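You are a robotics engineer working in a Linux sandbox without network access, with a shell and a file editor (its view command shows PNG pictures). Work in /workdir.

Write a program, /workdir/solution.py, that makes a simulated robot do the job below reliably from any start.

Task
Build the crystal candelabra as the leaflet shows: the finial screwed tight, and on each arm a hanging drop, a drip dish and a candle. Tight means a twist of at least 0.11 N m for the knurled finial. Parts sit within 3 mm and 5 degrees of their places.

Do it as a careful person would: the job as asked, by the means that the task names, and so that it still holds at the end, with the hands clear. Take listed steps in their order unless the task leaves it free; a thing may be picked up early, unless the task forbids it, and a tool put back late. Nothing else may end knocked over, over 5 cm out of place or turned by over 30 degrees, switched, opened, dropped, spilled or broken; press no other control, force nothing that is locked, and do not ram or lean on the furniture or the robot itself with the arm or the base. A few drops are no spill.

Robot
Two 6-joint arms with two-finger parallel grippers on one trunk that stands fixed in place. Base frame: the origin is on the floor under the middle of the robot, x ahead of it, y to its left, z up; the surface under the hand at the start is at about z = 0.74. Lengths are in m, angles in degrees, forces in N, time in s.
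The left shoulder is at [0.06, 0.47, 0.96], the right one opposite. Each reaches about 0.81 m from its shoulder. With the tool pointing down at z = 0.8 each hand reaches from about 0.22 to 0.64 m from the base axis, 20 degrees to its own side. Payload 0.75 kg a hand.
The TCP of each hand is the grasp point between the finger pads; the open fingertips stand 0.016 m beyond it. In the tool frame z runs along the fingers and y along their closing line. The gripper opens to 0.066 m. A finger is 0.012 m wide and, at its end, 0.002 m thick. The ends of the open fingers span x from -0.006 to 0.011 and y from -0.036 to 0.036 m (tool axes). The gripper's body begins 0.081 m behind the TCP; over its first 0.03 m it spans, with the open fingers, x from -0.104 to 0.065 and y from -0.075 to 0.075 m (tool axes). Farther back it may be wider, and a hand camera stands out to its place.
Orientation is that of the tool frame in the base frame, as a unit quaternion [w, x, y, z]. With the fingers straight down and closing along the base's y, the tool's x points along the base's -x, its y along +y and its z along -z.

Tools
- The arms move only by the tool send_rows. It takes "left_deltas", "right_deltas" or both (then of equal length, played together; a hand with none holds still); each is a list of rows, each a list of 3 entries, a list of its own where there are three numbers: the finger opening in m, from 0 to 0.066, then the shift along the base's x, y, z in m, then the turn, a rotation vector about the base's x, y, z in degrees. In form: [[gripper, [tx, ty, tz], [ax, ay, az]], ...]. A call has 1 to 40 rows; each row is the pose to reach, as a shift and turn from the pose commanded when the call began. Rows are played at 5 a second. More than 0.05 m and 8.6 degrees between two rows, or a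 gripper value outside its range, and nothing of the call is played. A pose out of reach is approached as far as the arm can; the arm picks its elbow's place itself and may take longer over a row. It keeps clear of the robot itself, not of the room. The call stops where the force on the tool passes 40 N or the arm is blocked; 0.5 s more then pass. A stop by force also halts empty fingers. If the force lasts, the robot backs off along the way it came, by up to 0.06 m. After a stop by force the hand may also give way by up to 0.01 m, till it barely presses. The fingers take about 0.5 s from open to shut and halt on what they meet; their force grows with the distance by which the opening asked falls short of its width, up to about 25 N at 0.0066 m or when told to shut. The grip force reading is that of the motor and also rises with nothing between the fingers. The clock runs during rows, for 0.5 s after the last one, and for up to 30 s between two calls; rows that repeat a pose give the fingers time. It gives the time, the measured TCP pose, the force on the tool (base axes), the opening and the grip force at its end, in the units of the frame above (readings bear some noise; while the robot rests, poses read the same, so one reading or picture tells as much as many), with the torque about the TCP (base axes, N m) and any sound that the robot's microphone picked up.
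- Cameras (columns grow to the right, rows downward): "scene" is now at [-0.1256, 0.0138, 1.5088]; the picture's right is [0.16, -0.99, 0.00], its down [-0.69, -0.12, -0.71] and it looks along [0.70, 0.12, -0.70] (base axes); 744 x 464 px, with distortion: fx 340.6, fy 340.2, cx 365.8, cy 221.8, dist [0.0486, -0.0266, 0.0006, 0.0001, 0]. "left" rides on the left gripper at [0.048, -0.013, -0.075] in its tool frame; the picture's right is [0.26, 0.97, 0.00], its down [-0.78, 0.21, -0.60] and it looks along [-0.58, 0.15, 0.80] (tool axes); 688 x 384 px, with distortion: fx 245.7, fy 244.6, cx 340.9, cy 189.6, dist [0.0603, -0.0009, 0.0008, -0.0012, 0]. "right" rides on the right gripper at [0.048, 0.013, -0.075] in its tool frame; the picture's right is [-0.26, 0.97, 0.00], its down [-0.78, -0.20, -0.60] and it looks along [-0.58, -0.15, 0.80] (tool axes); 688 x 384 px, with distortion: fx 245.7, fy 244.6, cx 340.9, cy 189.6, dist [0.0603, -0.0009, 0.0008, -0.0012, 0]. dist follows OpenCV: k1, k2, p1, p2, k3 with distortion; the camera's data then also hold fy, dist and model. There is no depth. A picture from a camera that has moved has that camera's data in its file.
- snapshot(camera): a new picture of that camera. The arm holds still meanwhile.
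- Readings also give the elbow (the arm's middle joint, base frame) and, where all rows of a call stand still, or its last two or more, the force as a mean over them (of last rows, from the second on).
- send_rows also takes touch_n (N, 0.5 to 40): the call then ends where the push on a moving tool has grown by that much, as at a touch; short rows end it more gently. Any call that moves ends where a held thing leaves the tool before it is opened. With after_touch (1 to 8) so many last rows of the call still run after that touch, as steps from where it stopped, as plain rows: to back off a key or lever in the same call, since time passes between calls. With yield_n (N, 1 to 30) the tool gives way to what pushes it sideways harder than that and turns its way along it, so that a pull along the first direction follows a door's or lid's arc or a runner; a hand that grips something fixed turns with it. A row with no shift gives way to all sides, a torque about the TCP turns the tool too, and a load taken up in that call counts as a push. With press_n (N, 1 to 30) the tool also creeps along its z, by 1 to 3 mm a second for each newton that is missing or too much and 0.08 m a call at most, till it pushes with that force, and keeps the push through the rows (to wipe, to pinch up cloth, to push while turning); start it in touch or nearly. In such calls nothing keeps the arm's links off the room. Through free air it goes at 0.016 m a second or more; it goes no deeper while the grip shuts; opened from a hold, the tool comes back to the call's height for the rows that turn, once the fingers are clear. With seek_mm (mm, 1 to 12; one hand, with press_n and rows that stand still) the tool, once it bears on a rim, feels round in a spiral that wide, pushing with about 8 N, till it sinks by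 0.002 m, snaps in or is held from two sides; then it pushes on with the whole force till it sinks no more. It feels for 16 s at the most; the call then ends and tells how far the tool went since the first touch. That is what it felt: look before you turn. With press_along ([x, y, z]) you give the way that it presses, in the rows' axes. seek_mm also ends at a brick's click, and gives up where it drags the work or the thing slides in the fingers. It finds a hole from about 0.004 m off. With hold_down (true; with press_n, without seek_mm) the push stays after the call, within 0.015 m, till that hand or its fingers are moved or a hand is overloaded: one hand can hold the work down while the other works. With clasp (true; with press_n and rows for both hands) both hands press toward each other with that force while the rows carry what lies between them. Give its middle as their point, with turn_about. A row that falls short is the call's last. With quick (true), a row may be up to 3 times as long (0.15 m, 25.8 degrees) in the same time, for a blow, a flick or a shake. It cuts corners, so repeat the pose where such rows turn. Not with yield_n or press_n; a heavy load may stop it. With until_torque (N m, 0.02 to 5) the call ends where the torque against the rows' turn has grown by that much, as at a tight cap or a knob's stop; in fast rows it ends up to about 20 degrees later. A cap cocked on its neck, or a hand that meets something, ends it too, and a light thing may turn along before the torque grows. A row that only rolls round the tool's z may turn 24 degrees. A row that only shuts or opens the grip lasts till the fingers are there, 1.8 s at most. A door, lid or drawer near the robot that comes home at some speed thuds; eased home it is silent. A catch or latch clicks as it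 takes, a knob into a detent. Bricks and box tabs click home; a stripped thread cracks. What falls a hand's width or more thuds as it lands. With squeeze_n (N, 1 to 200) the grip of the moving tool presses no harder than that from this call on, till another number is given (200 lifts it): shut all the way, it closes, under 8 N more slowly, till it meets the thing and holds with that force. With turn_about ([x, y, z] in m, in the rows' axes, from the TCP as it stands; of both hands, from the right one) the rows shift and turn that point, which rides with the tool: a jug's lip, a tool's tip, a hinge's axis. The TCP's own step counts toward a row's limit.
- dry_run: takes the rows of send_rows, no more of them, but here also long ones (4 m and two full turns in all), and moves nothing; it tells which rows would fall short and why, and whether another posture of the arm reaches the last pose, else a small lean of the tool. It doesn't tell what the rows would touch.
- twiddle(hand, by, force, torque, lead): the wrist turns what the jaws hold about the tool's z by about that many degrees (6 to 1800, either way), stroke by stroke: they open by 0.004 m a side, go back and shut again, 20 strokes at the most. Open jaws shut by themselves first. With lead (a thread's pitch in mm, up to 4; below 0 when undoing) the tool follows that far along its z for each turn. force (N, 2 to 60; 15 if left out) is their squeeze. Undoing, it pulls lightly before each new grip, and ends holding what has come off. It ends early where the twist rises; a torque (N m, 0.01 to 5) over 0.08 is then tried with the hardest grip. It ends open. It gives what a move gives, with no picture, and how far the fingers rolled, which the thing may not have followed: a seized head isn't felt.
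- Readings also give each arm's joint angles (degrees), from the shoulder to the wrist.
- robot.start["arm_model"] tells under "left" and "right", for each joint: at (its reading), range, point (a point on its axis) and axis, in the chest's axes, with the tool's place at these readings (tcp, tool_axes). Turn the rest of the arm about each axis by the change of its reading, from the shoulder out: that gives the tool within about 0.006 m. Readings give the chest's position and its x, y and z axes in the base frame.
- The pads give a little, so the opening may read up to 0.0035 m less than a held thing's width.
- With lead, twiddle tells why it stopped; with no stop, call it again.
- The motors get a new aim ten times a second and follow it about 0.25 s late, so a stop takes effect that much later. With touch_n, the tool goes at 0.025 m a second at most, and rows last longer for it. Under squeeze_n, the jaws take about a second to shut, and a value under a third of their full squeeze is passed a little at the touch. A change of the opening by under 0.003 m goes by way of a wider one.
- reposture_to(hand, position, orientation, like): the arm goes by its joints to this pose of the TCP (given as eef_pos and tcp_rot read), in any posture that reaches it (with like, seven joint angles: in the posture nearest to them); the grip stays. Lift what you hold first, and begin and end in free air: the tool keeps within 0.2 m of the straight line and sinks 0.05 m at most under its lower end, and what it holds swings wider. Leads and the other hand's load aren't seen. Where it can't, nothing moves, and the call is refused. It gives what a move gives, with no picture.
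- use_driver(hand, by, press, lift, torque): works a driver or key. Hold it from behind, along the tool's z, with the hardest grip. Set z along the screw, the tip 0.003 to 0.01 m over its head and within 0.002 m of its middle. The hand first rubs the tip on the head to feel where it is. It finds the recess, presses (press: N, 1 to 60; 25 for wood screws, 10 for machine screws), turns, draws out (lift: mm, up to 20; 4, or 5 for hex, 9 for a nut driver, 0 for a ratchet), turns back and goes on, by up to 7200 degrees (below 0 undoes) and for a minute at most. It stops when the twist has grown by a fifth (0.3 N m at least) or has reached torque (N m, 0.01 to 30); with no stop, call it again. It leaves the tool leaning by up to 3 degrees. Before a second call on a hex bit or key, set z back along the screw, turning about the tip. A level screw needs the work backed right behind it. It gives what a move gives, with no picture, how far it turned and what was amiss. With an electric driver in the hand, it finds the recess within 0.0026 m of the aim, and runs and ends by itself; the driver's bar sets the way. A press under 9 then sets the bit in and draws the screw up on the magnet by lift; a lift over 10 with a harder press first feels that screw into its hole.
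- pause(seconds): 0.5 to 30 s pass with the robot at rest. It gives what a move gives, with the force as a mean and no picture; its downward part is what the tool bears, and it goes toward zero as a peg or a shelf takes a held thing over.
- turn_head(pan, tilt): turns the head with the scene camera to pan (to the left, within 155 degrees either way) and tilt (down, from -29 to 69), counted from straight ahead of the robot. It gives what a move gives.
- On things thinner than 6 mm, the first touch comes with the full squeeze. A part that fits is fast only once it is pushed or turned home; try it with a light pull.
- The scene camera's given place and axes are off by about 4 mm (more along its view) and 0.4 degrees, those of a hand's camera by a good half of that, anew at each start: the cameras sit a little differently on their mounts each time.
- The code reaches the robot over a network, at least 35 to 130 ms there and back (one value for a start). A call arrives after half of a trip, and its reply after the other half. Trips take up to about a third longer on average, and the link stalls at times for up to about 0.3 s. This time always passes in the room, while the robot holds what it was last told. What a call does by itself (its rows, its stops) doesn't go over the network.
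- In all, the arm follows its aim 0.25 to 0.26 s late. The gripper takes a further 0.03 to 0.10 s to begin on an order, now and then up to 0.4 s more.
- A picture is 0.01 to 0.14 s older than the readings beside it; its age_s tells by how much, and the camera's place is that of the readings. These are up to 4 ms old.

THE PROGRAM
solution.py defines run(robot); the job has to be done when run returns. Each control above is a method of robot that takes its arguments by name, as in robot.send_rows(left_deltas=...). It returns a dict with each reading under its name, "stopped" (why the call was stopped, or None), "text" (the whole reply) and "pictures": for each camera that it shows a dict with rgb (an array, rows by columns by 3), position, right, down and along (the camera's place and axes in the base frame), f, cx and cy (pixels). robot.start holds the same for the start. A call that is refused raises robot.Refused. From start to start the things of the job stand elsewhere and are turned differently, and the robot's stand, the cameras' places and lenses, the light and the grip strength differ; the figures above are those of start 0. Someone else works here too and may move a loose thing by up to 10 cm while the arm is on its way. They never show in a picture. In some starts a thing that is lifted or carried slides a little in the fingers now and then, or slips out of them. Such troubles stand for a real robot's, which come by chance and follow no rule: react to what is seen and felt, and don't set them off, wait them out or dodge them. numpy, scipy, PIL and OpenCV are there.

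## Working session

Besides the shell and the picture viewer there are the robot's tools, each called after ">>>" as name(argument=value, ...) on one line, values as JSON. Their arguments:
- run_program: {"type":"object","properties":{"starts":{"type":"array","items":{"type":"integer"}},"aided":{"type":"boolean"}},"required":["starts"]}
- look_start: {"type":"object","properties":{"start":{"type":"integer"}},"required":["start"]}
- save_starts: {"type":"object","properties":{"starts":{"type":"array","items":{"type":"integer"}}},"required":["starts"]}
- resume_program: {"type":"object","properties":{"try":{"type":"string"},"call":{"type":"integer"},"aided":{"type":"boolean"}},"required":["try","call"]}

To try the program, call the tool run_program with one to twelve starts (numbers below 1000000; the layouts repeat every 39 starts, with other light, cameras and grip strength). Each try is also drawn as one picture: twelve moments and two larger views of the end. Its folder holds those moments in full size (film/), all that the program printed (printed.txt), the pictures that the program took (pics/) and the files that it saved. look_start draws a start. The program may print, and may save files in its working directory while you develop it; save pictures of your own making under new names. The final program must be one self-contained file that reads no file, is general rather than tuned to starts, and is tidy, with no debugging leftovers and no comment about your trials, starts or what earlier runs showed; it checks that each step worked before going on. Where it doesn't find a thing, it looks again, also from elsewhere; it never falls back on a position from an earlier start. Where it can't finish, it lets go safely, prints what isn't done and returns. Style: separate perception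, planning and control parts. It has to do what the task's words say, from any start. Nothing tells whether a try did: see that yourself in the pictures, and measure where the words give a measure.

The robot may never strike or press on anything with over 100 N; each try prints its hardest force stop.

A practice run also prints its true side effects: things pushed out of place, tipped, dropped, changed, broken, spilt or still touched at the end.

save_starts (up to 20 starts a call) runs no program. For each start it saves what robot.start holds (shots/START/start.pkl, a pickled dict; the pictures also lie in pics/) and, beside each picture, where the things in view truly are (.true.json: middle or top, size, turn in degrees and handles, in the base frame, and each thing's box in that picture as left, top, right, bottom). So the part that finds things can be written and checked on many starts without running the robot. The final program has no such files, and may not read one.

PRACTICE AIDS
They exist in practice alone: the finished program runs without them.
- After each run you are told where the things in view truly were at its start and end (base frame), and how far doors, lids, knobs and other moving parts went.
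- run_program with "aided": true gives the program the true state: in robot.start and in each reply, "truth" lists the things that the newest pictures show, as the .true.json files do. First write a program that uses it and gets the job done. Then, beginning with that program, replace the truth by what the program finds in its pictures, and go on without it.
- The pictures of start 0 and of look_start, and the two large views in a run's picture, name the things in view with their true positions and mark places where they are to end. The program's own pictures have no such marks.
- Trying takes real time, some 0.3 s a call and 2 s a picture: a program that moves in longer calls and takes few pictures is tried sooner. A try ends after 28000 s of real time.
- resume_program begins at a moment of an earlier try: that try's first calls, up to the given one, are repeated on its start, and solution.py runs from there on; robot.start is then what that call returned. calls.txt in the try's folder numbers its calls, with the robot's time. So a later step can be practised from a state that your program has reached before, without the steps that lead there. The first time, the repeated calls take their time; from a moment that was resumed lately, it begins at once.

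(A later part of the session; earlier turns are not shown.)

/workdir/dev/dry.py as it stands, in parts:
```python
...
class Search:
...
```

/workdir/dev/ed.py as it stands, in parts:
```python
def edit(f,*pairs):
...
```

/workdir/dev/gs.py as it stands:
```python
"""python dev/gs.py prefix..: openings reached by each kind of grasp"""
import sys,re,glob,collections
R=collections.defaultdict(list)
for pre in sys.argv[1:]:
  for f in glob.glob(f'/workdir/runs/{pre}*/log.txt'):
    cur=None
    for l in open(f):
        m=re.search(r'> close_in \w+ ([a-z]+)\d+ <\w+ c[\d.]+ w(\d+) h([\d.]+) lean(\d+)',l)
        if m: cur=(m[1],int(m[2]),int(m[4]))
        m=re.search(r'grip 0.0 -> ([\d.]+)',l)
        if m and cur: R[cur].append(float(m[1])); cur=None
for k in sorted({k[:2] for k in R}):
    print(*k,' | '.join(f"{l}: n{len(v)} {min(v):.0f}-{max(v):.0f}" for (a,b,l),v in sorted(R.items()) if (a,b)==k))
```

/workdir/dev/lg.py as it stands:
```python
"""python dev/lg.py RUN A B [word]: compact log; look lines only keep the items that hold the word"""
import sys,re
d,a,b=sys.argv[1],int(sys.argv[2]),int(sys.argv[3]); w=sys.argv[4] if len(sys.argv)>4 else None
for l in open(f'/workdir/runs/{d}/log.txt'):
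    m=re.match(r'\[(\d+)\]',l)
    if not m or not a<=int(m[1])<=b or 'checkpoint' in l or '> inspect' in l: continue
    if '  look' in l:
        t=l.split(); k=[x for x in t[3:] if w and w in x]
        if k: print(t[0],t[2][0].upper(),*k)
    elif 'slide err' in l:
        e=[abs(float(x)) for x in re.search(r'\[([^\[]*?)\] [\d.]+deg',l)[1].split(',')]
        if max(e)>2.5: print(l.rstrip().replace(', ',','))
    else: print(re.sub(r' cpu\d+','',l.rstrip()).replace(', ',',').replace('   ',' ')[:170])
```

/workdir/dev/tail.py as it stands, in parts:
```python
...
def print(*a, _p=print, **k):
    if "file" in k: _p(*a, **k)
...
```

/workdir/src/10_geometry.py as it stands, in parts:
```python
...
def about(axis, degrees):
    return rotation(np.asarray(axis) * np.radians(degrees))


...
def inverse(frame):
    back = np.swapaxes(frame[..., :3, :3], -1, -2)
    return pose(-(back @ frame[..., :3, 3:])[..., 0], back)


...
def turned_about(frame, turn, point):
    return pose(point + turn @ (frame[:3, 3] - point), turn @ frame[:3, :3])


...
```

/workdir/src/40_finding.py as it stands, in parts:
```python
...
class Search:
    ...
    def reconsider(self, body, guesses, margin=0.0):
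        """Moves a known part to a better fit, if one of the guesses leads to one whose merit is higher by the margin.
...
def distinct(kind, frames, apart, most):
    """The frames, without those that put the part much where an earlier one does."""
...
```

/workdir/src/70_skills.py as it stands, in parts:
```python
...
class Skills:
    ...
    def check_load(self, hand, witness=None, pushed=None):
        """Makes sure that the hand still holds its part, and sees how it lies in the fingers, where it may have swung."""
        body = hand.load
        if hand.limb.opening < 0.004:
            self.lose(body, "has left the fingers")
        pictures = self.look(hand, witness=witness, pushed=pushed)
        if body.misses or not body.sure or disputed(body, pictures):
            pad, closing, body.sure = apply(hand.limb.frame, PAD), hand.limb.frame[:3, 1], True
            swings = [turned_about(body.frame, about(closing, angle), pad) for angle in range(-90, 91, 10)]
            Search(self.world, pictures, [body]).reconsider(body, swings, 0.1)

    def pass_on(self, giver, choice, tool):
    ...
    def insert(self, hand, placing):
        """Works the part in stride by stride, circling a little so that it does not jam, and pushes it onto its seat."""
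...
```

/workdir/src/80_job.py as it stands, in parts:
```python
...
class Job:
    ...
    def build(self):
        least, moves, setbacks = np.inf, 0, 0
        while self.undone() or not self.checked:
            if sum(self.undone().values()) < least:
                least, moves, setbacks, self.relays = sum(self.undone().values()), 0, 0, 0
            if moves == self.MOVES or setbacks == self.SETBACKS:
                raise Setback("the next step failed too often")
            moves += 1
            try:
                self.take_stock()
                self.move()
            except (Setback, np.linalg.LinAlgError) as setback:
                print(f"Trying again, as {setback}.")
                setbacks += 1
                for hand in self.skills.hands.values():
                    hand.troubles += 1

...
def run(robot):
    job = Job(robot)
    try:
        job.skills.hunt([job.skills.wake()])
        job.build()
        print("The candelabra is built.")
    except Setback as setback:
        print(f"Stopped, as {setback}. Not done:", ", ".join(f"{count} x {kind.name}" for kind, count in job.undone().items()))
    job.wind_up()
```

```bash
cd /workdir; sed -n 60,150p src/20_models.py; cat dev/tail.py
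```

```text
            return (self.distance(apply(grasp.frame, spheres[:, :3] - back * Z)) - spheres[:, 3]).min()
        return [grasp for grasp in self.holds if gap(grasp, grasp.width, 0) > -0.0025
                and min(gap(grasp, grasp.opening, back) for back in (0, 0.012, 0.025, 0.04)) > 0.002]

    @cached_property
    def costs(self):
        return np.array([grasp.cost for grasp in self.grasps])

    @property
    def spins(self):
        """The turns that leave the part looking the same."""
        return pose(turn=turns_about(2, np.arange(0, 360 if self.round else 1, 15)))

    @cached_property
    def holding_hands(self):
        """The middles of the gripper's spheres in each grasp."""
        return np.array([apply(grasp.frame, working_hand(grasp.width)[:, :3]) for grasp in self.grasps])

    @cache
    def partners(self, index):
        """Which grasps leave room for the other hand to take the part over with this one."""
        grasp = self.grasps[index]
        spheres = working_hand(grasp.width)
        return np.any([sphere_gaps(self.holding_hands, spheres[:, 3], centres, spheres[:, 3]) > HAND_GAP + 0.001
                       for centres in apply(self.spins[::2] @ grasp.frame, spheres[:, :3])], axis=0)

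    @cached_property
    def core(self):
        """Points just inside the part, where it has its main colour."""
        points, materials, normals = self.surface
        points = (points - 0.0015 * normals)[materials == self.material]
        points = points[np.unique(np.floor(points / 0.008), axis=0, return_index=True)[1]]
        return points[::1 + len(points) // 90]

    @cached_property
    def attitudes(self):
        """Ways in which the part may lie about, first flat and then leaning: some turns, and by how much they may vary."""
        if not self.round:
            return [(Rotation.random(2500, random_state=0).as_matrix(), [0.15] * 3)]
        headings = turns_about(2, np.arange(0, 360, 20))
        tilted = lambda tilts: (headings[:, None, None] @ turns_about(0, np.array(tilts))[:, None] @ headings[::3]).reshape(-1, 3, 3)
        flat = (tilted([0, 15, 30, 180]), [0.15] * 3) if self.lying == 180 else (tilted([0, self.lying, 180]), [0, 0, 0.25])
        return [flat, (tilted([30, 50, 70, 110, 130, 150]), [0.15] * 3)]

    @cached_property
    def steady_turns(self):
        """Ways to set the part down, and what speaks against each."""
        headings = turns_about(2, np.arange(0, 360, 20))
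        if not self.round:
            sides = (headings[:, None] @ turns_about(0, np.array([-90, 90]))).reshape(-1, 3, 3)
            return sides, np.zeros(len(sides))
        upright = headings if self.mesh.vertices[self.mesh.vertices[:, 2] < MM, 0].max() > 0.01 else headings[:0]
        fallen = (headings[:, None] @ about(X, self.lying) @ headings[::2]).reshape(-1, 3, 3)
        return np.r_[upright, fallen], np.r_[np.zeros(len(upright)), np.full(len(fallen), 4)]

    @cached_property
    def surface(self):
        """Points strewn densely over the surface, with the material and the normal at each."""
        corners = self.mesh.vertices[self.mesh.faces]
        area = np.linalg.norm(np.cross(corners[:, 1] - corners[:, 0], corners[:, 2] - corners[:, 0]), axis=1) / 2
        random = np.random.default_rng(0)
        faces = random.choice(len(area), int(2.5 * area.sum() / self.cell ** 2), p=area / area.sum())
        points = np.einsum("nk,nki->ni", random.dirichlet(np.ones(3), len(faces)), corners[faces])
        return points, self.mesh.material[faces], self.mesh.normals[faces]

    @property
    def cell(self):
        return 0.0015 if self.mesh.radius < 0.1 else 0.003

    @cached_property
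    def shell(self):
        """A few surface points that stand for the part where it moves."""
        points = self.surface[0]
        return points[np.unique(np.floor(points / 0.011), axis=0, return_index=True)[1]]

    @cached_property
    def distances(self):
        points = self.surface[0]
        corner = points.min(0) - 0.012
        cells = tuple(np.rint((points - corner) / self.cell).astype(int).T)
        nearest = np.full(np.rint((points.max(0) + 0.012 - corner) / self.cell).astype(int) + 1, -1, np.int32)
        nearest[cells] = np.arange(len(points))
        hits = nearest[tuple(ndimage.distance_transform_edt(nearest < 0, return_distances=False, return_indices=True))]
        centres = np.moveaxis(np.indices(nearest.shape, np.float32), 0, -1) * self.cell + corner.astype(np.float32)
        gap = np.linalg.norm(centres - points.astype(np.float32)[hits], axis=-1)
        return corner, np.where(ndimage.binary_fill_holes(nearest >= 0) & (nearest < 0), -gap, gap)

    def distance(self, points):
        """The distance from the part to points in its frame; an underestimate far away."""
        corner, grid = self.distances
        place = (points - corner) / self.cell


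# ---- development only ----
import pickle, time, traceback, sys, io, os, functools
_LOG = open("log.txt", "w") if "OFFLINE" not in globals() else sys.stdout
np.set_printoptions(precision=1, suppress=True, linewidth=200)
def LOG(*a):
    print(f"[{REC.count if REC else 0}]", *a, file=_LOG, flush=True)
REC = None
MAXCALLS, MAXWALL = 1400, 5400
class Rec:
    def __init__(s, r, count=0):
        s._r = r; s.start = r.start; s.Refused = r.Refused; s.count = count; s.file = open("calls.pkl", "wb"); s.last = r.start
        pickle.dump(("start", {"count": count}, r.start), s.file); s.truth = {}; s.first = count; s.t0 = time.time()
    def __getattr__(s, n):
        def f(**k):
            s.count += 1
            if s.count - s.first > MAXCALLS or time.time() - s.t0 > MAXWALL: raise TimeoutError('budget')
            try: out = getattr(s._r, n)(**k)
            except s.Refused as e:
                LOG("REFUSED", n, e); pickle.dump((n, k, str(e)), s.file); raise
            slim = dict(out); slim["pictures"] = {c: {a: b for a, b in d.items() if a != "rgb"} for c, d in (out.get("pictures") or {}).items()}
            pickle.dump((n, k, slim), s.file); s.file.flush()
            if n != "snapshot": s.last = out
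            if out.get("truth"): s.truth = out["truth"]
            if out.get("stopped"): LOG("stopped:", out["stopped"])
            for line in out.get("text", "").splitlines():
                if "sound" in line.lower() or "heard" in line.lower(): LOG("SOUND", line[:200])
            return out
        return f
class _P(pickle.Pickler):
    def persistent_id(s, o):
        if o is REC: return "REC"
        if isinstance(o, Picture): return "None"
        if isinstance(o, (Kind, type)):
            for n, v in globals().items():
                if v is o and (isinstance(o, Kind) or o.__module__ == __name__) and n[0].isupper(): return n
class _U(pickle.Unpickler):
    def persistent_load(s, n): return globals().get(n)
def mm(v): return (np.asarray(v) * 1e3).round(1).tolist()
def short(b): return f"{b.kind.name.replace('candle board', 'CB').replace('arm board', 'AB')[:4]}{b.slots.start // 6}"
def brief(a):
    if isinstance(a, Hand): return a.side
    if isinstance(a, Body): return short(a)
    if isinstance(a, Kind): return a.name
    if isinstance(a, Placing): return short(a.body)
    if isinstance(a, Seat): return short(a.part) if a.part else ""
    if isinstance(a, Choice) and a.grasp is None: return f"<rest c{a.cost:.1f} at{a.tool[:3, 3].round(3).tolist()}>"
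    if isinstance(a, Choice): return f"<{a.limb.side} c{a.cost:.1f} w{a.grasp.width*1e3:.0f} h{a.grasp.handicap} lean{angle_between(a.grasp.frame[:3, 2], -Z):.0f} tool{angle_between(a.tool[:3, 2], -Z):.0f} at{a.tool[:3, 3].round(3).tolist()}{' TIGHT' * (a.grasp.spare < .018)}{' ABOVE' * (a.way is not Z)}>"
    if isinstance(a, list) and a and isinstance(a[0], Choice): return brief(a[0])
    if isinstance(a, list) and a and isinstance(a[0], Body): return str([short(b) for b in a])
    return ""
def traced(cls, *names):
    for n in names:
        def w(self, *a, _f=getattr(cls, n), _n=n, **k):
            LOG(">", _n, *[brief(x) for x in a], f"cpu{time.process_time():.0f}"); return _f(self, *a, **k)
        setattr(cls, n, w)
def after(cls, n):
    def deco(g):
        f = getattr(cls, n)
        def w(self, *a, **k):
            out = f(self, *a, **k); g(self, out, *a); return out
        setattr(cls, n, w)
    return deco
traced(Skills, "take", "close_in", "put", "insert", "screw", "pass_on", "slide_stand", "set_down", "hunt", "leave", "find_stand_again", "inspect", "mend", "hang", "confirm", "examine")
_FITS = []
@after(World, "sighting")
def _(w, out, view, body, *a):
    if not out: return
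    fit, sound = out.fit, out.fit.sound
    if sound or fit.points > 25:
        _FITS.append((view.picture, f"{'' if sound else '!'}{short(body)}:{fit.support*100:.0f}" + (f"g{fit.glass*100:.0f}" if fit.glass < 1 else "") + (f"/c{fit.colour*100:.0f}/s{fit.surprise:.0f}/n{fit.points}" if not sound else f"({length(fit.step[:3])*1e3:.1f},{np.degrees(length(fit.step[3:])):.0f})" if length(fit.step[:3]) > 0.001 or isinstance(body.parent, Limb) else "")))
@after(World, "surprise")
def _(w, out, ss):
    if len(ss) > 1 and out > 25: _FITS.append((ss[-1].view.picture, f"CLASH{out:.0f}"))
@after(World, "observe")
def _(w, out, pictures, *a):
    for picture in pictures:
        LOG("  look", picture.camera, *[t for p, t in _FITS if p is picture])
        if "HOOK" in globals(): HOOK(w, picture)
    _FITS.clear()
@after(Search, "move")
def _(s, out, body, fit):
    LOG("  found", short(body), apply(fit.frame, body.kind.mesh.middle).round(3).tolist(), f"tilt{angle_between(fit.frame[:3, 2], Z):.0f} s{fit.support:.2f} c{fit.colour:.2f} g{fit.glass:.2f} n{fit.points}")
_RANK = []
@after(Search, "ranked")
def _(s, out, *a): _RANK[:] = out
@after(Search, "reconsider")
def _(s, out, body, *a): LOG("  reconsider", short(body), out, [f"w{v.weight:.2f} m{v.merit:.2f} tilt{angle_between(v.fit.frame[:3, 2], Z):.0f}" for v in _RANK[:6]])
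@after(Planner, "side_views")
def _(p, out, worker, placing):
    if len(out):
        eye = apply(p.other(worker).linkage(out[0])[0], p.world.cameras[p.other(worker).side].local[:3, 3]); ray = apply(placing.tool(short_of(placing.body.kind, 0)), placing.tip) - eye
        LOG("  witness", len(out), f"dist {length(ray):.2f} way {angle_between(ray, placing.way):.0f} own {angle_between(ray, placing.body.middle - p.world.cameras[worker.side].frame[:3, 3]):.0f}")
    else: LOG("  witness NONE")
@after(Planner, "route")
def _(p, out, limb, *a):
    if out is None: LOG("  no route", limb.side)
@after(Hand, "slide")
def _(h, out, tool, *a):
    e = difference(h.limb.frame, tool); LOG("  slide err", mm(e[:3]), f"{np.degrees(length(e[3:])):.1f}deg F", REC.last.get(h.side + "_wrist_force"))
@after(Hand, "haul")
def _(h, out, tool, force):
    LOG("  haul", force, "lag", mm(difference(forward(h.side, h.command - h.aim(h.limb.joints) + h.limb.joints), forward(h.side, h.limb.joints))[:3]), "at", mm(h.limb.frame[:3, 3]), "F", REC.last.get(h.side + "_wrist_force"), "open", mm(h.limb.opening))
@after(Hand, "grip")
def _(h, out, opening):
    LOG("  grip", mm(opening), "->", mm(h.limb.opening), REC.last.get(h.side + "_grasp_force"))
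@after(Planner, "stand_goal")
def _(p, out, stand, *a):
    LOG("stand at", mm(stand.frame[:2, 3]), "goal", None if out is None else mm(out[:2, 3]))
@after(Planner, "freeing_site")
def _(p, out, stand, bodies, *a):
    if out is not None: LOG("FREEING", brief(bodies), mm(stand.frame[:2, 3]), "goal", mm(out[:2, 3]))
def _seat(seat):
    if seat.part: LOG("  seated?", short(seat.part), mm(seat.misfit[0]), f"lean {seat.misfit[1]:.1f} misses", seat.part.misses, seat.filled)
@after(Skills, "leave")
def _(s, out, hand, p): _seat(p.seat)
@after(Skills, "confirm")
def _(s, out, seat): _seat(seat)
@after(Job, "check_all")
def _(job, out): [_seat(seat) for kind in PARTS for seat in job.seats(kind)]
_init = Setback.__init__
JOB = None
_job_init = Job.__init__
def _j(job, *a):
    global JOB
    _job_init(job, *a); JOB = job
Job.__init__ = _j
def _i(s, *a):
    LOG("SETBACK", *a); _init(s, *a)
    if "OFFLINE" not in globals() and JOB is not None:
        os.makedirs("ck", exist_ok=True); _P(open(f"ck/s{REC.count}.pkl", "wb")).dump(JOB)
Setback.__init__ = _i
def print(*a, _p=print, **k):
    if "file" in k: _p(*a, **k)
_stock = Job.take_stock
def _t(job):
    if "OFFLINE" not in globals():
        os.makedirs("ck", exist_ok=True); _P(open(f"ck/{REC.count}.pkl", "wb")).dump(job); LOG("checkpoint")
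    _stock(job)
Job.take_stock = _t
RESUME, UNTIL = None, None
def steps(job):
    if UNTIL: job.undone = lambda f=job.undone: {k: n for k, n in f().items() if PARTS.index(k) < PARTS.index(UNTIL)}; job.checked = True
    job.build()
def run(robot):
    global REC, JOB
    REC = Rec(robot, RESUME[1] if RESUME else 0)
    job = None
    try:
        if RESUME: job = JOB = _U(open(f"/workdir/runs/{RESUME[0]}/ck/{RESUME[1]}.pkl", "rb")).load()
        else:
            job = Job(REC); job.skills.hunt([job.skills.wake()])
        steps(job)
        end = "ok"
    except Exception as e:
        LOG(traceback.format_exc()); end = repr(e)[:100]
    try: job.wind_up(); REC.snapshot(camera="scene")
    except Exception as e: LOG(traceback.format_exc())
    LOG("END", end, f"cpu{time.process_time():.0f}"); sys.stdout.write(end + "\n")
def truth_of(name): return [(t["centre"], t["yaw"], t["tilt"]) for t in REC.truth if name in t["name"]]
@after(Hand, "roll")
def _(h, out, degrees, *a):
    LOG("  roll", round(degrees), "q7", round(h.limb.joints[5], 1), "T", REC.last.get(h.side + "_torque"), "F", REC.last.get(h.side + "_wrist_force"), "open", mm(h.limb.opening), truth_of("finial"))
@after(Hand, "press")
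def _(h, out, tools, *a):
    e = difference(h.limb.frame, tools[-1]); LOG("  press err", mm(e[:3]), f"{np.degrees(length(e[3:])):.1f}deg F", REC.last.get(h.side + "_wrist_force"))
@after(Skills, "watch")
def _(s, out, hand, p, *a):
    e = inverse(p.seat.frame) @ p.body.frame
    LOG("  WATCH", short(p.body), "MISSES" * p.body.misses, "offset", mm(p.offset), "depth", mm(p.depth), "tilt", np.degrees(rotation_vector(aligning(Z, e[:3, 2]) if p.body.kind.round else e[:3, :3])).round(1).tolist())
```

```bash
cd /workdir; export OMP_NUM_THREADS=1 OPENBLAS_NUM_THREADS=1
python - <<'E'
import sys; sys.path.insert(0,'dev')
from ed import edit
edit('src/70_skills.py',
('''            swings = [turned_about(body.frame, about(closing, angle), pad) for angle in range(-90, 91, 10)]
            Search(self.world, pictures, [body]).reconsider(body, swings, 0.1)
''','''            swings = [turned_about(frame, about(closing, angle), pad) for angle in range(-90, 91, 10)
                      for frame in (body.frame, hand.limb.frame @ inverse(hand.grasp.frame))]
            Search(self.world, pictures, [body]).reconsider(body, distinct(body.kind, np.array(swings), 0.002, 40), 0.1)
'''))
edit('src/80_job.py',
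('''            except (Setback, np.linalg.LinAlgError) as setback:
''','''            except (Setback, ValueError, IndexError) as setback:  # the latter two come from fits and plans that turn out empty
'''),
('''    except Setback as setback:
        print(f"Stopped, as {setback}. Not done:", ''','''    except Exception as setback:
        print(f"Stopped, as {setback}. Not done:", '''))
E
cat dev/dry.py | head -80; cat dev/x5.py; cat dev/build.py
```

```text
"""python dev/dry.py S1 S2 ... [-v]: kinematic smoke test (perfect perception, no physics) of the whole job"""
import sys; sys.path.insert(0,'/workdir/dev')
OFFLINE=True
from lib import all_truth,truth_frame as _tf,NAMES as _N
import glob,json
for _f in sorted(glob.glob('/workdir/src/[0-9]*.py'))+['/workdir/dev/tail.py']: exec(compile(open(_f).read(),_f,'exec'))
VERB='-v' in sys.argv
EV=[]
_L=LOG
def LOG(*a):
    if a[0] in ('>','SETBACK','  witness','  witness NONE','  no route'): EV.append(a)
    if VERB: _L(*a)
KN={k.name:k for k in (STAND,ARM_BOARD,CANDLE_BOARD)+PARTS}
def lead(side,joints,directions,weight): return directions*np.full(6,1e-4)
class R:
    count=0; last={}; truth={}
def _init(rig,robot):
    rig.world=World({k:(parked(k),0.066) for k in SIDES}); rig.hands={}
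    for side in SIDES:
        h=Hand.__new__(Hand); h.rig,h.side,h.limb=rig,side,rig.world.limbs[side]
        h.command,h.opening,h.grasp,h.width,h.troubles=h.limb.joints,WIDE_OPEN,None,0.0,0
        rig.hands[side]=h
        rig.world.mount_camera(side,pose((0.048,0.013*handedness(side),-0.075),np.array([[-0.26*handedness(side),0.97,0],[-0.78,-0.2*handedness(side),-0.6],[-0.58,-0.15*handedness(side),0.8]]).T))
Rig.__init__=_init
ROWS=[0]
def _play(h,commands,**o):
    REC.count+=1+len(commands)//41; ROWS[0]+=len(commands)
    F=forward(h.side,np.array([h.command]+list(commands)))
    for a,b in zip(F,F[1:]):
        d=difference(b,a); assert length(d[:3])<0.05 and np.degrees(length(d[3:]))<8.6,('row',d)
    h.command=h.limb.joints=commands[-1]
    if h.opening>0: h.limb.opening=h.opening
    elif h.limb.opening>WIDTH[0] and h.rig.world and not getattr(h,'shut',0): h.limb.opening=WIDTH[0]-0.001
    h.shut=h.opening==0
    if o.get('until_torque') and h.rig.world.all(FINIAL)[0].local[2,3]<0.2243: return 'torque'
Hand.play=_play
WIDTH=[0.02]
_ci=Skills.close_in
def ci(s,hand,body,choice):
    WIDTH[0]=choice.grasp.width; _ci(s,hand,body,choice)
Skills.close_in=ci
def _press(h,tools,point,forces,_p=Hand.press):
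    _p(h,tools,point,forces)
    entering=len(tools)==37 and abs(unit(forces[-1])[2])>0.5
    h.command=h.limb.joints=h.limb.joints_for(shifted(tools[-1],unit(forces[-1])*0.0025*entering))[0]
Hand.press=_press
Hand.haul=lambda h,tool,force:h.play(between(h.side,h.command,h.limb.joints_for(tool)[0],0.007)) is not None
def _pic(rig,c): REC.count+=1
Rig.picture=_pic
class Pic: pass
def _obs(w,p,s={}):
    q=Pic(); q.testimony={b:1 for b in w.bodies}; return [q]*len(p)
World.observe=_obs
class Search:
    def __init__(s,*a): pass
    def reconsider_loose(s,b): return 1
Skills.find_turn=lambda s,stand,p:(s.cover(),setattr(stand,'misses',0))
def prepare(job,s):
    w=job.world
    for t in all_truth(s):
        if t['name'] in _N:
            k,F=_tf(t); w.add(KN[k.name],F,spread_of(1,1))
    up=[b for b in w.all(ARM) if angle_between(b.frame[:3,2],Z)<8 and b.frame[2,3]>0.78]
    if not w.all(ARM_BOARD):
        d=pickle.load(open(f'/workdir/shots/{s}/start.pkl','rb'))['pictures']['scene']
        B=find_boards(View(Picture('scene',d,{}),given_frame(d)))
        if B: w.add(ARM_BOARD,max([f for k,f in B],key=lambda f:f[1,3]),spread_of(1,1))
    if not w.all(CANDLE_BOARD):
        c,d=w.all(CANDLE),w.all(DROP); yv=np.mean([b.middle for b in c],0)-np.mean([b.middle for b in d],0)
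        R=about(Z,heading(yv)-90); p=np.mean([b.middle for b in c],0)-0.1*R[:,1]; w.add(CANDLE_BOARD,pose((p[0],p[1],TABLE),R),spread_of(1,1))
    if not w.all(ARM_BOARD):
        opts=[pose(b.frame[:3,3],about(Z,heading(b.frame[:3,0])))@inverse(pose(h[:3,3])) for b in up for h in HOLDERS[ARM]]
        F=min(opts,key=lambda F:abs(F[0,3]-w.all(CANDLE_BOARD)[0].frame[0,3])); F[2,3]=TABLE; w.add(ARM_BOARD,F,spread_of(1,1))
    for b in w.all(DISH):
        if 5<angle_between(b.frame[:3,2],Z)<60:
            Fs=[turned_about(b.frame,about(Z,a),b.middle) for a in range(0,360,5)]
            def pen(F):
                P=apply(F,DISH.surface[0][::20]); return np.maximum(w.floor(P)-P[:,2],0).sum()
            b.local=min(Fs,key=pen)
    for b in w.all(DROP,CANDLE): b.sure=True

def run(robot):
    global REC
    REC = Rec(robot)
    job = Job(REC); job.prepare(); S = job.skills
    job.bring_stand_near()
    _solids = Planner.solids
    Planner.solids = lambda P, *a, **k: _solids(P, *a, **k) + [(kind, job.stand.frame @ SEATS[kind]) for kind in (COLUMN, FINIAL)]
    seats = job.seats[ARM] = [Seat(ARM, job.stand, socket) for socket in SOCKETS]
    base = [g.cost for g in ARM.grasps]
    tests = {"radial": lambda g: g.width > 0.02 and abs(g.frame[0, 1]) > 0.9,
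             "arch": lambda g: g.width < 0.01 and abs(apply(g.frame, PAD)[0] - 0.014) < 0.001,
             "tangent": lambda g: g.width > 0.02 and abs(g.frame[1, 1]) > 0.9}
    rnd = np.random.default_rng(int(abs(robot.start["left_eef_pos"][0]) * 1e4))
    for name, test in tests.items():
        try:
            for g, c in zip(ARM.grasps, base): g.cost = c + (0 if test(g) else 5)
            LOG("=== GRASP", name)
            free = [s for s in seats if s.part is None]
            hand = S.take([b for b in job.world.all(ARM) if b.parent is None], free)
            body = S.load(hand)
            choice = job.planner.placings(hand.limb, ARM, [Grasp(inverse(body.local), hand.width + 0.002)], free, job.planner.solids(hand.limb))[0]
            LOG(brief(choice), "closing", inverse(body.local)[:3, 1].round(2))
            seat = choice.seat
            tool_at = lambda offset: seat.frame @ pose(offset) @ inverse(body.local)
            tip = lambda: mm(apply(inverse(seat.frame) @ body.frame, TIPS[ARM]))
            tilt = lambda: np.degrees(rotation_vector((inverse(seat.frame) @ body.frame)[:3, :3])).round(1).tolist()
            S.go_first([(hand, tool_at(0.036 * Z), None)]); S.look(hand)
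            for k, (method, r) in enumerate([("own", 0), ("own", 2), ("seek", 2), ("own", 1)]):
                off = r * MM * about(Z, rnd.uniform(0, 360))[:, 0]
                hand.slide(tool_at(off + 0.023 * Z), free=False); S.look(hand)
                hand.settle(tool_at(off + 0.023 * Z), 0.0008, apply(body.local, TIPS[ARM]), Z)
                LOG("TRY", method, mm(off), "hover tip", tip(), tilt())
                if method == "own":
                    hand.slide(tool_at(off + 0.013 * Z), 0.003, free=False); LOG("   plain tip", tip())
                    if tip()[2] > -3:
                        hand.wiggle(tool_at(off + 0.013 * Z), 0.0045); LOG("   wiggle tip", tip(), REC.last[hand.side + "_wrist_force"])
                else:
                    r = S.rig.call("send_rows", **{hand.side + "_deltas": [[0, [0, 0, 0], [0, 0, 0]]] * 3}, press_n=6, seek_mm=4, press_along=[0, 0, -1])
                    LOG("   seek tip", tip(), r[hand.side + "_wrist_force"], r["text"].splitlines()[-1][:300])
                    hand.jump(hand.limb.joints + hand.friction.lead(hand.limb.joints)); LOG("   jump tip", tip(), REC.last[hand.side + "_wrist_force"])
                S.look(hand); LOG("   seen tip", tip(), tilt())
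                if k < 3: hand.slide(shifted(hand.limb.frame, (23 - 19 - tip()[2]) * MM * Z), free=False)
            for depth in (0, -0.006, -0.012):
                hand.slide(shifted(hand.limb.frame, (depth - 0.019 - tip()[2] * MM) * Z), 0.006, free=False); LOG("   push", depth, tip(), tilt(), REC.last[hand.side + "_wrist_force"])
            S.look(hand); LOG("   seen tip", tip(), tilt())
            S.release(hand, body, seat.base); S.confirm(hand, body, seat)
            LOG(truth_of("scroll"))
        except Setback:
            for hand in S.hands.values():
                if S.load(hand) is not None: return
        except Exception: LOG(traceback.format_exc()); return
    for g, c in zip(ARM.grasps, base): g.cost = c
    try:
        Job.TRIES = 4
        for kind in (ARM, DROP, DISH, CANDLE): job.mount(kind)
    except Exception: LOG(traceback.format_exc())
import sys,glob
src="".join(open(f).read() for f in sorted(glob.glob('/workdir/src/[0-9]*.py')))
for f in sys.argv[1:]: src+=open('/workdir/dev/'+f+'.py').read()
compile(src,'solution.py','exec'); open('/workdir/solution.py','w').write(src); print(len(src.splitlines()),'lines')
```

```bash
cd /workdir; export OMP_NUM_THREADS=1 OPENBLAS_NUM_THREADS=1; (timeout 550 python dev/dry.py 6 9 12 > /tmp/d1.txt 2>&1 & timeout 550 python dev/dry.py 22 11 23 > /tmp/d2.txt 2>&1; wait); cat /tmp/d1.txt /tmp/d2.txt | cut -c1-300 | tail -30
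```

```text
6 ok missing [] calls 651 rows 5776 pass 3 down 1 slide 1 nowit 0 noroute 0 tight 1 cpu79 []
9 Setback('the next step failed too often') missing [] calls 86 rows 722 pass 0 down 1 slide 8 nowit 0 noroute 0 tight 0 cpu11 ['no arm finds a free way ', 'no arm finds a free way ', 'no arm finds a free way ', 'no arm finds a free way ']
12 ok missing [] calls 658 rows 5840 pass 5 down 1 slide 0 nowit 0 noroute 0 tight 1 cpu55 []
22 ok missing [] calls 653 rows 6050 pass 4 down 1 slide 0 nowit 0 noroute 0 tight 2 cpu104 []
11 ok missing [] calls 609 rows 5286 pass 2 down 0 slide 1 nowit 0 noroute 0 tight 0 cpu52 []
23 ok missing [] calls 620 rows 5541 pass 3 down 0 slide 1 nowit 0 noroute 0 tight 0 cpu65 []
```

```bash
cd /workdir; export OMP_NUM_THREADS=1 OPENBLAS_NUM_THREADS=1; timeout 550 python dev/dry.py 9 -v 2>&1 | grep -v "slide err\|  grip\|  look" | cut -c1-220 | head -70; diff backup/src_024/20_models.py src/20_models.py; sed -n 80,140p dev/dry.py
```

```text
[0] stand at [507.0, 104.0] goal [397.0, 134.0]
[0] > examine dish10 cpu7
[0] > inspect     dish10 cpu7
[6] > take ['dish10']  cpu8
[7] > close_in left dish10 <left c1.7 w54 h0.0 lean0 tool0 at[0.308, 0.031, 0.758]> cpu8
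[14] > set_down left cpu8
[22] > slide_stand stan7   cpu11
[22] SETBACK no arm finds a free way there
[22] > slide_stand stan7   cpu11
[22] SETBACK no arm finds a free way there
[22] > slide_stand stan7   cpu11
[22] SETBACK no arm finds a free way there
[22] > slide_stand stan7   cpu12
[22] SETBACK no arm finds a free way there
[22] > slide_stand stan7   cpu12
[22] SETBACK no arm finds a free way there
[22] > slide_stand stan7   cpu12
[22] SETBACK no arm finds a free way there
[22] > slide_stand stan7   cpu12
[22] SETBACK no arm finds a free way there
[22] > slide_stand stan7   cpu13
[22] SETBACK no arm finds a free way there
[22] > examine colu20 cpu13
[22] > inspect     colu20 cpu13
[29] > take ['colu20']  cpu13
[30] > close_in left colu20 <left c1.7 w33 h0.0 lean60 tool27 at[0.438, 0.532, 0.765]> cpu15
[37] > put left <left c1.2 w33 h0.0 lean60 tool60 at[0.509, 0.112, 0.923]> cpu15
[38]   witness 327 dist 0.17 way 79 own 109
[41]   WATCH colu20  offset [0.0, -0.0, 128.0] depth -12.0 tilt [0.0, 0.0, 0.0]
[44]   WATCH colu20  offset [-0.0, 0.0, 120.0] depth -4.0 tilt [0.0, 0.0, 0.0]
[45]   press err [-0.0, 0.8, -6.2] 0.8deg F None
[47]   WATCH colu20  offset [0.0, -0.0, 113.5] depth 2.5 tilt [0.0, 0.0, 0.0]
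[47] > insert left colu20 cpu16
[48]   press err [-0.6, 1.0, -5.1] 0.6deg F None
[50]   WATCH colu20  offset [-0.0, 0.0, -0.0] depth 116.0 tilt [0.0, 0.0, 0.0]
[50] > leave left colu20 cpu16
[55]   seated? colu20 [0.0, 0.0, 0.0] lean 0.0 misses 0 True
[55] > examine fini21 cpu16
[55] > inspect     fini21 cpu16
[62] > take ['fini21']  cpu16
[63] > close_in left fini21 <left c3.3 w28 h0.0 lean15 tool15 at[0.514, 0.537, 0.758]> cpu19
[70] > put left <left c0.2 w28 h0.0 lean15 tool15 at[0.508, 0.103, 0.989]> cpu19
[71]   witness 257 dist 0.17 way 85 own 51
[75]   WATCH fini21  offset [0.0, -0.0, 15.4] depth -12.0 tilt [0.0, 0.0, 0.0]
[78]   WATCH fini21  offset [0.0, 0.0, 7.4] depth -4.0 tilt [0.0, 0.0, 0.0]
[79]   press err [-1.1, 0.9, -5.7] 0.9deg F None
[81]   WATCH fini21  offset [0.0, -0.0, 0.9] depth 2.5 tilt [0.0, 0.0, 0.0]
[81] > leave left fini21 cpu19
[86]   seated? fini21 [0.0, 0.0, 0.0] lean 0.0 misses 0 True
[86] > screw fini21 cpu19
[86] SETBACK no arm finds a free way there
[86] > screw fini21 cpu19
[86] SETBACK no arm finds a free way there
[86] > screw fini21 cpu19
[86] SETBACK no arm finds a free way there
[86] > screw fini21 cpu19
[86] SETBACK no arm finds a free way there
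[86] > screw fini21 cpu19
[86] SETBACK no arm finds a free way there
[86] > screw fini21 cpu19
[86] SETBACK no arm finds a free way there
[86] > screw fini21 cpu19
[86] SETBACK no arm finds a free way there
[86] > screw fini21 cpu19
[86] SETBACK no arm finds a free way there
[86] > screw fini21 cpu19
[86] SETBACK no arm finds a free way there
[86] > screw fini21 cpu19
[86] SETBACK no arm finds a free way there
[86] > screw fini21 cpu19
95,96c95,96
<     def resting_turns(self):
<         """Ways in which the part may lie about."""
---
>     def attitudes(self):
>         """Ways in which the part may lie about, first flat and then leaning: some turns, and by how much they may vary."""
98,99c98
<             return Rotation.random(2500, random_state=0).as_matrix()
<         tilts = turns_about(0, np.array([0, 15, 30, 180] if self.lying == 180 else [0, self.lying, 180]))
---
>             return [(Rotation.random(2500, random_state=0).as_matrix(), [0.15] * 3)]
101c100,102
<         return (headings[:, None, None] @ tilts[:, None] @ headings[::3]).reshape(-1, 3, 3)
---
>         tilted = lambda tilts: (headings[:, None, None] @ turns_about(0, np.array(tilts))[:, None] @ headings[::3]).reshape(-1, 3, 3)
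>         flat = (tilted([0, 15, 30, 180]), [0.15] * 3) if self.lying == 180 else (tilted([0, self.lying, 180]), [0, 0, 0.25])
>         return [flat, (tilted([30, 50, 70, 110, 130, 150]), [0.15] * 3)]
114,118d114
<     @property
<     def wobble(self):
<         """How much a search may turn the part about the room's axes, in radians."""
<         return [0.15] * 3 if not self.round or self.lying == 180 else [0, 0, 0.25]
< 
184c180
<     holds=grasps_at((0, 0, 55), 27, range(55, 81, 5), turns=range(0, 360, 15), pad=PAD - 0.004 * Z)
---
>     holds=grasps_at((0, 0, 55), 27, range(60, 81, 5), turns=range(0, 360, 15), pad=PAD - 0.004 * Z)
203,205c199,201
<     holds=grasps_at((80.2, 0, 48), 28, range(0, 136, 15), 0.3, turns=(90, 270))
<     + grasps_at((80.2, 0, 48), 28, range(0, 136, 15), 0.3, turns=(60, 120, 240, 300), handicap=1.6)
<     + grasps_at((80.2, 0, 48), 28, range(0, 136, 15), 0.5, turns=(0, 30, 150, 180, 210, 330), handicap=5)
---
>     holds=grasps_at((80.2, 0, 48), 28, range(0, 106, 15), 0.3, turns=(90, 270))
>     + grasps_at((80.2, 0, 48), 28, range(0, 106, 15), 0.3, turns=(60, 120, 240, 300), handicap=1.6)
>     + grasps_at((80.2, 0, 48), 28, range(0, 106, 15), 0.5, turns=(0, 30, 150, 180, 210, 330), handicap=5)
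    for b in w.all(DROP,CANDLE): b.sure=True
    for side in SIDES: job.skills.room.cover(w.limbs[side].spheres(w.limbs[side].joints,0.066)[0])
    job.skills.cover(); job.skills.room.leaflet=pickle.load(open('/workdir/dev/leaflets.pkl','rb'))[s]
    return [k.name for k in PARTS+(ARM_BOARD,CANDLE_BOARD) if w.missing(k)]
def hunt(s,p): raise RuntimeError('hunt')
Skills.hunt=hunt
import builtins
def dry(s):
    global REC
    REC=R(); EV.clear(); ROWS[0]=0; t0=time.process_time()
    for k in PARTS: k._c=getattr(k,'_c',k.count); k.count=k._c
    job=Job(None); miss=prepare(job,s)
    try:
        for k in PARTS:
            if job.world.missing(k): k.count-=job.world.missing(k)
        if ARM.count<3 or not COLUMN.count or not FINIAL.count: raise Setback('unknown parts')
        job.build(); job.wind_up()
        end='ok'
    except Exception as e: end=traceback.format_exc()[-700:] if not isinstance(e,Setback) else repr(e)
    n=lambda w:sum(e[1:2]==(w,) for e in EV)
    builtins.print(s,end,'missing',miss,'calls',REC.count,'rows',ROWS[0],'pass',n('pass_on'),'down',n('set_down'),'slide',n('slide_stand'),'nowit',sum(e[0]=='  witness NONE' for e in EV),'noroute',sum(e[0]=='  no route' for e in EV),'tight',sum('TIGHT' in str(e) for e in EV),'cpu%.0f'%(time.process_time()-t0),[e[1][:24] for e in EV if e[0]=='SETBACK'][:4],flush=True)
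    return job
if __name__=='__main__':
    for s in [int(a) for a in sys.argv[1:] if a[0]!='-']: dry(s)
```

```bash
cd /workdir; export OMP_NUM_THREADS=1 OPENBLAS_NUM_THREADS=1; ls runs | tail -14; for r in runs/024_*; do echo $r; grep -h -A3 "close_in .* stan" $r/log.txt | grep "close_in" | cut -c1-160; grep -c "missed the stand" $r/log.txt; done; python dev/gs.py 023 024 2>&1 | grep -i stand | head -30
```

```text
023_start68
023_start9
024_start79
024_start81
024_start83
024_start85
024_start86
024_start87
024_start88
024_start93
024_start95
024_start96
024_start98
024_start99
runs/024_start79
0
runs/024_start81
0
runs/024_start83
0
runs/024_start85
0
runs/024_start86
[51] > close_in right stan10 <right c5.0 w27 h0.0 lean65 tool65 at[0.499, -0.014, 0.8]> cpu25
0
runs/024_start87
[60] > close_in left stan10 <left c2.6 w27 h0.0 lean60 tool60 at[0.506, 0.107, 0.8]> cpu41
[597] > close_in left stan10 <left c4.9 w27 h0.0 lean65 tool65 at[0.394, 0.124, 0.8]> cpu151
[615] > close_in right stan10 <right c2.3 w27 h0.0 lean65 tool65 at[0.399, 0.028, 0.8]> cpu160
0
runs/024_start88
0
runs/024_start93
0
runs/024_start95
[27] > close_in left stan10 <left c3.3 w27 h0.0 lean65 tool65 at[0.481, 0.12, 0.8]> cpu21
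0
runs/024_start96
[556] > close_in right stan10 <right c4.1 w27 h0.0 lean65 tool65 at[0.418, -0.079, 0.8]> cpu123
[576] > close_in right stan10 <right c3.0 w27 h0.0 lean55 tool55 at[0.479, -0.072, 0.795]> cpu136
[592] > close_in right stan10 <right c3.0 w27 h0.0 lean55 tool55 at[0.477, -0.073, 0.795]> cpu148
[603] > close_in right stan10 <right c4.5 w27 h0.0 lean55 tool55 at[0.477, -0.073, 0.795]> cpu149
[615] > close_in right stan10 <right c5.2 w27 h0.0 lean65 tool65 at[0.482, -0.077, 0.8]> cpu151
2
runs/024_start98
[53] > close_in right stan10 <right c4.5 w27 h0.0 lean70 tool70 at[0.467, -0.034, 0.8]> cpu26
0
runs/024_start99
[25] > close_in right stan10 <right c2.6 w27 h0.0 lean65 tool65 at[0.396, 0.023, 0.8]> cpu23
0
```

```bash
cd /workdir; sed -n 1,60p src/20_models.py; cat dev/gs.py
```

```text
# ======================================================================================================================
# Models of the parts
# ======================================================================================================================

TABLE = 0.74
BOARD_TOP, BOARD_HALF = TABLE + 0.014, np.array([0.12, 0.16])
FOOT = 0.08  # the radius of the stand's marble foot
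LEAFLET_HALF, LEAFLET_HEIGHT, LEAFLET_LEAN = 0.212, 0.303, 30
BRASS, PINK, BLUE, OAK, CREAM, MARBLE, GLASS, SHADE = range(8)
PAD = np.array([0.0035, 0, 0.008])  # where a gripped spot lies in the tool frame
WIDE_OPEN = 0.066
SPARE = 0.018  # by how much the fingers open beyond the width of a part


@dataclass
class Grasp:
    frame: np.ndarray  # the tool in the part's frame
    width: float
    cost: float = 0.0
    axis: np.ndarray = None  # the way in which the gripped stretch runs, in the part's frame
    handicap: float = 0.0  # a further cost for putting the part in, where it may twist in the fingers
    spare: float = SPARE

    @property
    def opening(self):
        return min(self.width + self.spare, WIDE_OPEN)


def grasps_at(spot, width, leans, cost=0.0, axis=Z, turns=(0,), pad=PAD, handicap=0.0):
    """Grasps across a stretch of a part; a lean of 0 comes down its axis and a turn of 0 closes along y."""
    found = []
    for lean, turn, roll in itertools.product(leans, turns, (0, 180)):
        tool = aligning(Z, axis) @ about(Z, turn) @ about(Y, 180 - lean) @ about(Z, roll)
        found.append(Grasp(pose(np.array(spot) * MM - tool @ pad, tool), width * MM, cost, unit(axis), handicap))
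    return found


@dataclass(eq=False)
class Kind:
    name: str
    mesh: Mesh
    round: bool = True
    count: int = 1
    lying: float = 90  # the tilt of a round part that has fallen over
    weight: float = 0.4  # in N
    leeway: float = 0.003  # by how much the gripped width may differ from the grasp's
    holds: list = field(default_factory=list)

    @property
    def material(self):
        return self.mesh.material[0]

    @cached_property
    def grasps(self):
        """The holds in which only the pads touch the part."""
        def gap(grasp, opening, back):
            spheres = hand_spheres(opening)
            return (self.distance(apply(grasp.frame, spheres[:, :3] - back * Z)) - spheres[:, 3]).min()
"""python dev/gs.py prefix..: openings reached by each kind of grasp"""
import sys,re,glob,collections
R=collections.defaultdict(list)
for pre in sys.argv[1:]:
  for f in glob.glob(f'/workdir/runs/{pre}*/log.txt'):
    cur=None
    for l in open(f):
        m=re.search(r'> close_in \w+ ([a-z]+)\d+ <\w+ c[\d.]+ w(\d+) h([\d.]+) lean(\d+)',l)
        if m: cur=(m[1],int(m[2]),int(m[4]))
        m=re.search(r'grip 0.0 -> ([\d.]+)',l)
        if m and cur: R[cur].append(float(m[1])); cur=None
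for k in sorted({k[:2] for k in R}):
    print(*k,' | '.join(f"{l}: n{len(v)} {min(v):.0f}-{max(v):.0f}" for (a,b,l),v in sorted(R.items()) if (a,b)==k))
```

```bash
cd /workdir; export OMP_NUM_THREADS=1 OPENBLAS_NUM_THREADS=1; python dev/gs.py 022 023 024 2>&1 | grep -i stan; python dev/lg.py 024_start96 545 640 2>&1 | cut -c1-200 | head -70
```

```text
stan 27 55: n4 23-37 | 60: n13 25-32 | 65: n14 25-28 | 70: n3 27-28
stan 31 75: n1 31-31
[545] WATCH dish22  offset [-1.0,-0.2,0.0] depth 25.9 tilt [-0.2,-0.2,0.0]
[545] > leave right dish22
[547] grip 66.0 -> 65.8 0.1
[550] seated? dish22 [-0.5,-0.2,-0.4] lean 0.6 misses 0 True
[550] > confirm dish22
[555] seated? dish22 [-0.8,-0.2,-0.0] lean 0.2 misses 0 True
[555] FREEING ['dish21'] [418.3,-76.9] goal [488.3,-76.9]
[555] > slide_stand stan10  
[556] > close_in right stan10 <right c4.1 w27 h0.0 lean65 tool65 at[0.418,-0.079,0.8]>
[563] grip 0.0 -> 27.8 24.2
[564] haul [12.5 -0.8  6.5] lag [25.1,-8.1,5.9] at [439.1,-83.7,798.7] F [-27.7,-11.0,3.4] open 25.7
[565] haul [11.1 -0.4  6.5] lag [26.4,-10.3,4.9] at [456.7,-82.9,799.1] F [-29.1,-7.5,3.7] open 25.2
[566] haul [10.7 -1. 6.5] lag [27.2,-12.0,4.8] at [473.2,-82.5,798.9] F [-31.4,-8.3,5.3] open 25.1
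[567] haul [10.4 -2.3  6.5] lag [28.0,-15.1,4.0] at [483.9,-82.3,798.9] F [-30.7,-9.3,5.4] open 25.2
[570] grip 45.0 -> 45.2 0.0
[574] stand at [484.2,-73.7] goal [484.2,-73.7]
[574] FREEING ['dish21'] [484.2,-73.7] goal [414.2,-73.7]
[574] > slide_stand stan10  
[576] > close_in right stan10 <right c3.0 w27 h0.0 lean55 tool55 at[0.479,-0.072,0.795]>
[581] grip 0.0 -> 22.7 23.7
[582] stopped: stopped in row 8 (right hand): the held thing left the tool; the commanded pose is now the measured one
[583] haul [-12.5 0.4 6.5] lag [-0.5,0.1,-0.2] at [443.9,-59.9,798.8] F [1.6,2.4,-1.5] open 0.3
[586] grip 45.0 -> 45.7 0.1
[590] stand at [481.8,-74.5] goal [481.8,-74.5]
[590] FREEING ['dish21'] [481.8,-74.5] goal [411.8,-74.5]
[590] > slide_stand stan10  
[592] > close_in right stan10 <right c3.0 w27 h0.0 lean55 tool55 at[0.477,-0.073,0.795]>
[599] grip 0.0 -> 36.9 22.9
[599] SETBACK the fingers missed the stand
[601] grip 45.0 -> 45.2 0.2
[602] > slide_stand stan10  
[603] > close_in right stan10 <right c4.5 w27 h0.0 lean55 tool55 at[0.477,-0.073,0.795]>
[610] grip 0.0 -> 36.6 23.1
[610] SETBACK the fingers missed the stand
[612] grip 45.0 -> 45.5 0.1
[613] > slide_stand stan10  
[615] > close_in right stan10 <right c5.2 w27 h0.0 lean65 tool65 at[0.482,-0.077,0.8]>
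[622] grip 0.0 -> 28.0 23.7
[623] haul [-12.5  -0.7 6.5] lag [-21.7,15.9,14.7] at [462.3,-82.8,798.6] F [29.7,6.5,-11.7] open 26.6
[624] haul [-11.3  -0.  6.5] lag [-16.6,11.8,14.8] at [438.5,-82.3,798.5] F [28.5,6.0,-12.5] open 26.3
[625] haul [-9.3 -0.2  6.5] lag [-17.0,11.0,14.5] at [419.2,-83.7,798.5] F [27.7,6.1,-10.8] open 26.3
[628] grip 45.0 -> 45.3 0.0
[629]   slide err [0.2,-0.3,-2.8] 0.1deg F [0.3,-0.7,-2.2]
[631] stand at [418.8,-77.7] goal [418.8,-77.7]
[631] > take ['dish21'] 
[632] > close_in left dish21 <left c2.8 w54 h0.0 lean45 tool45 at[0.465,0.061,0.758]>
[639] grip 0.0 -> 54.4 23.9
```

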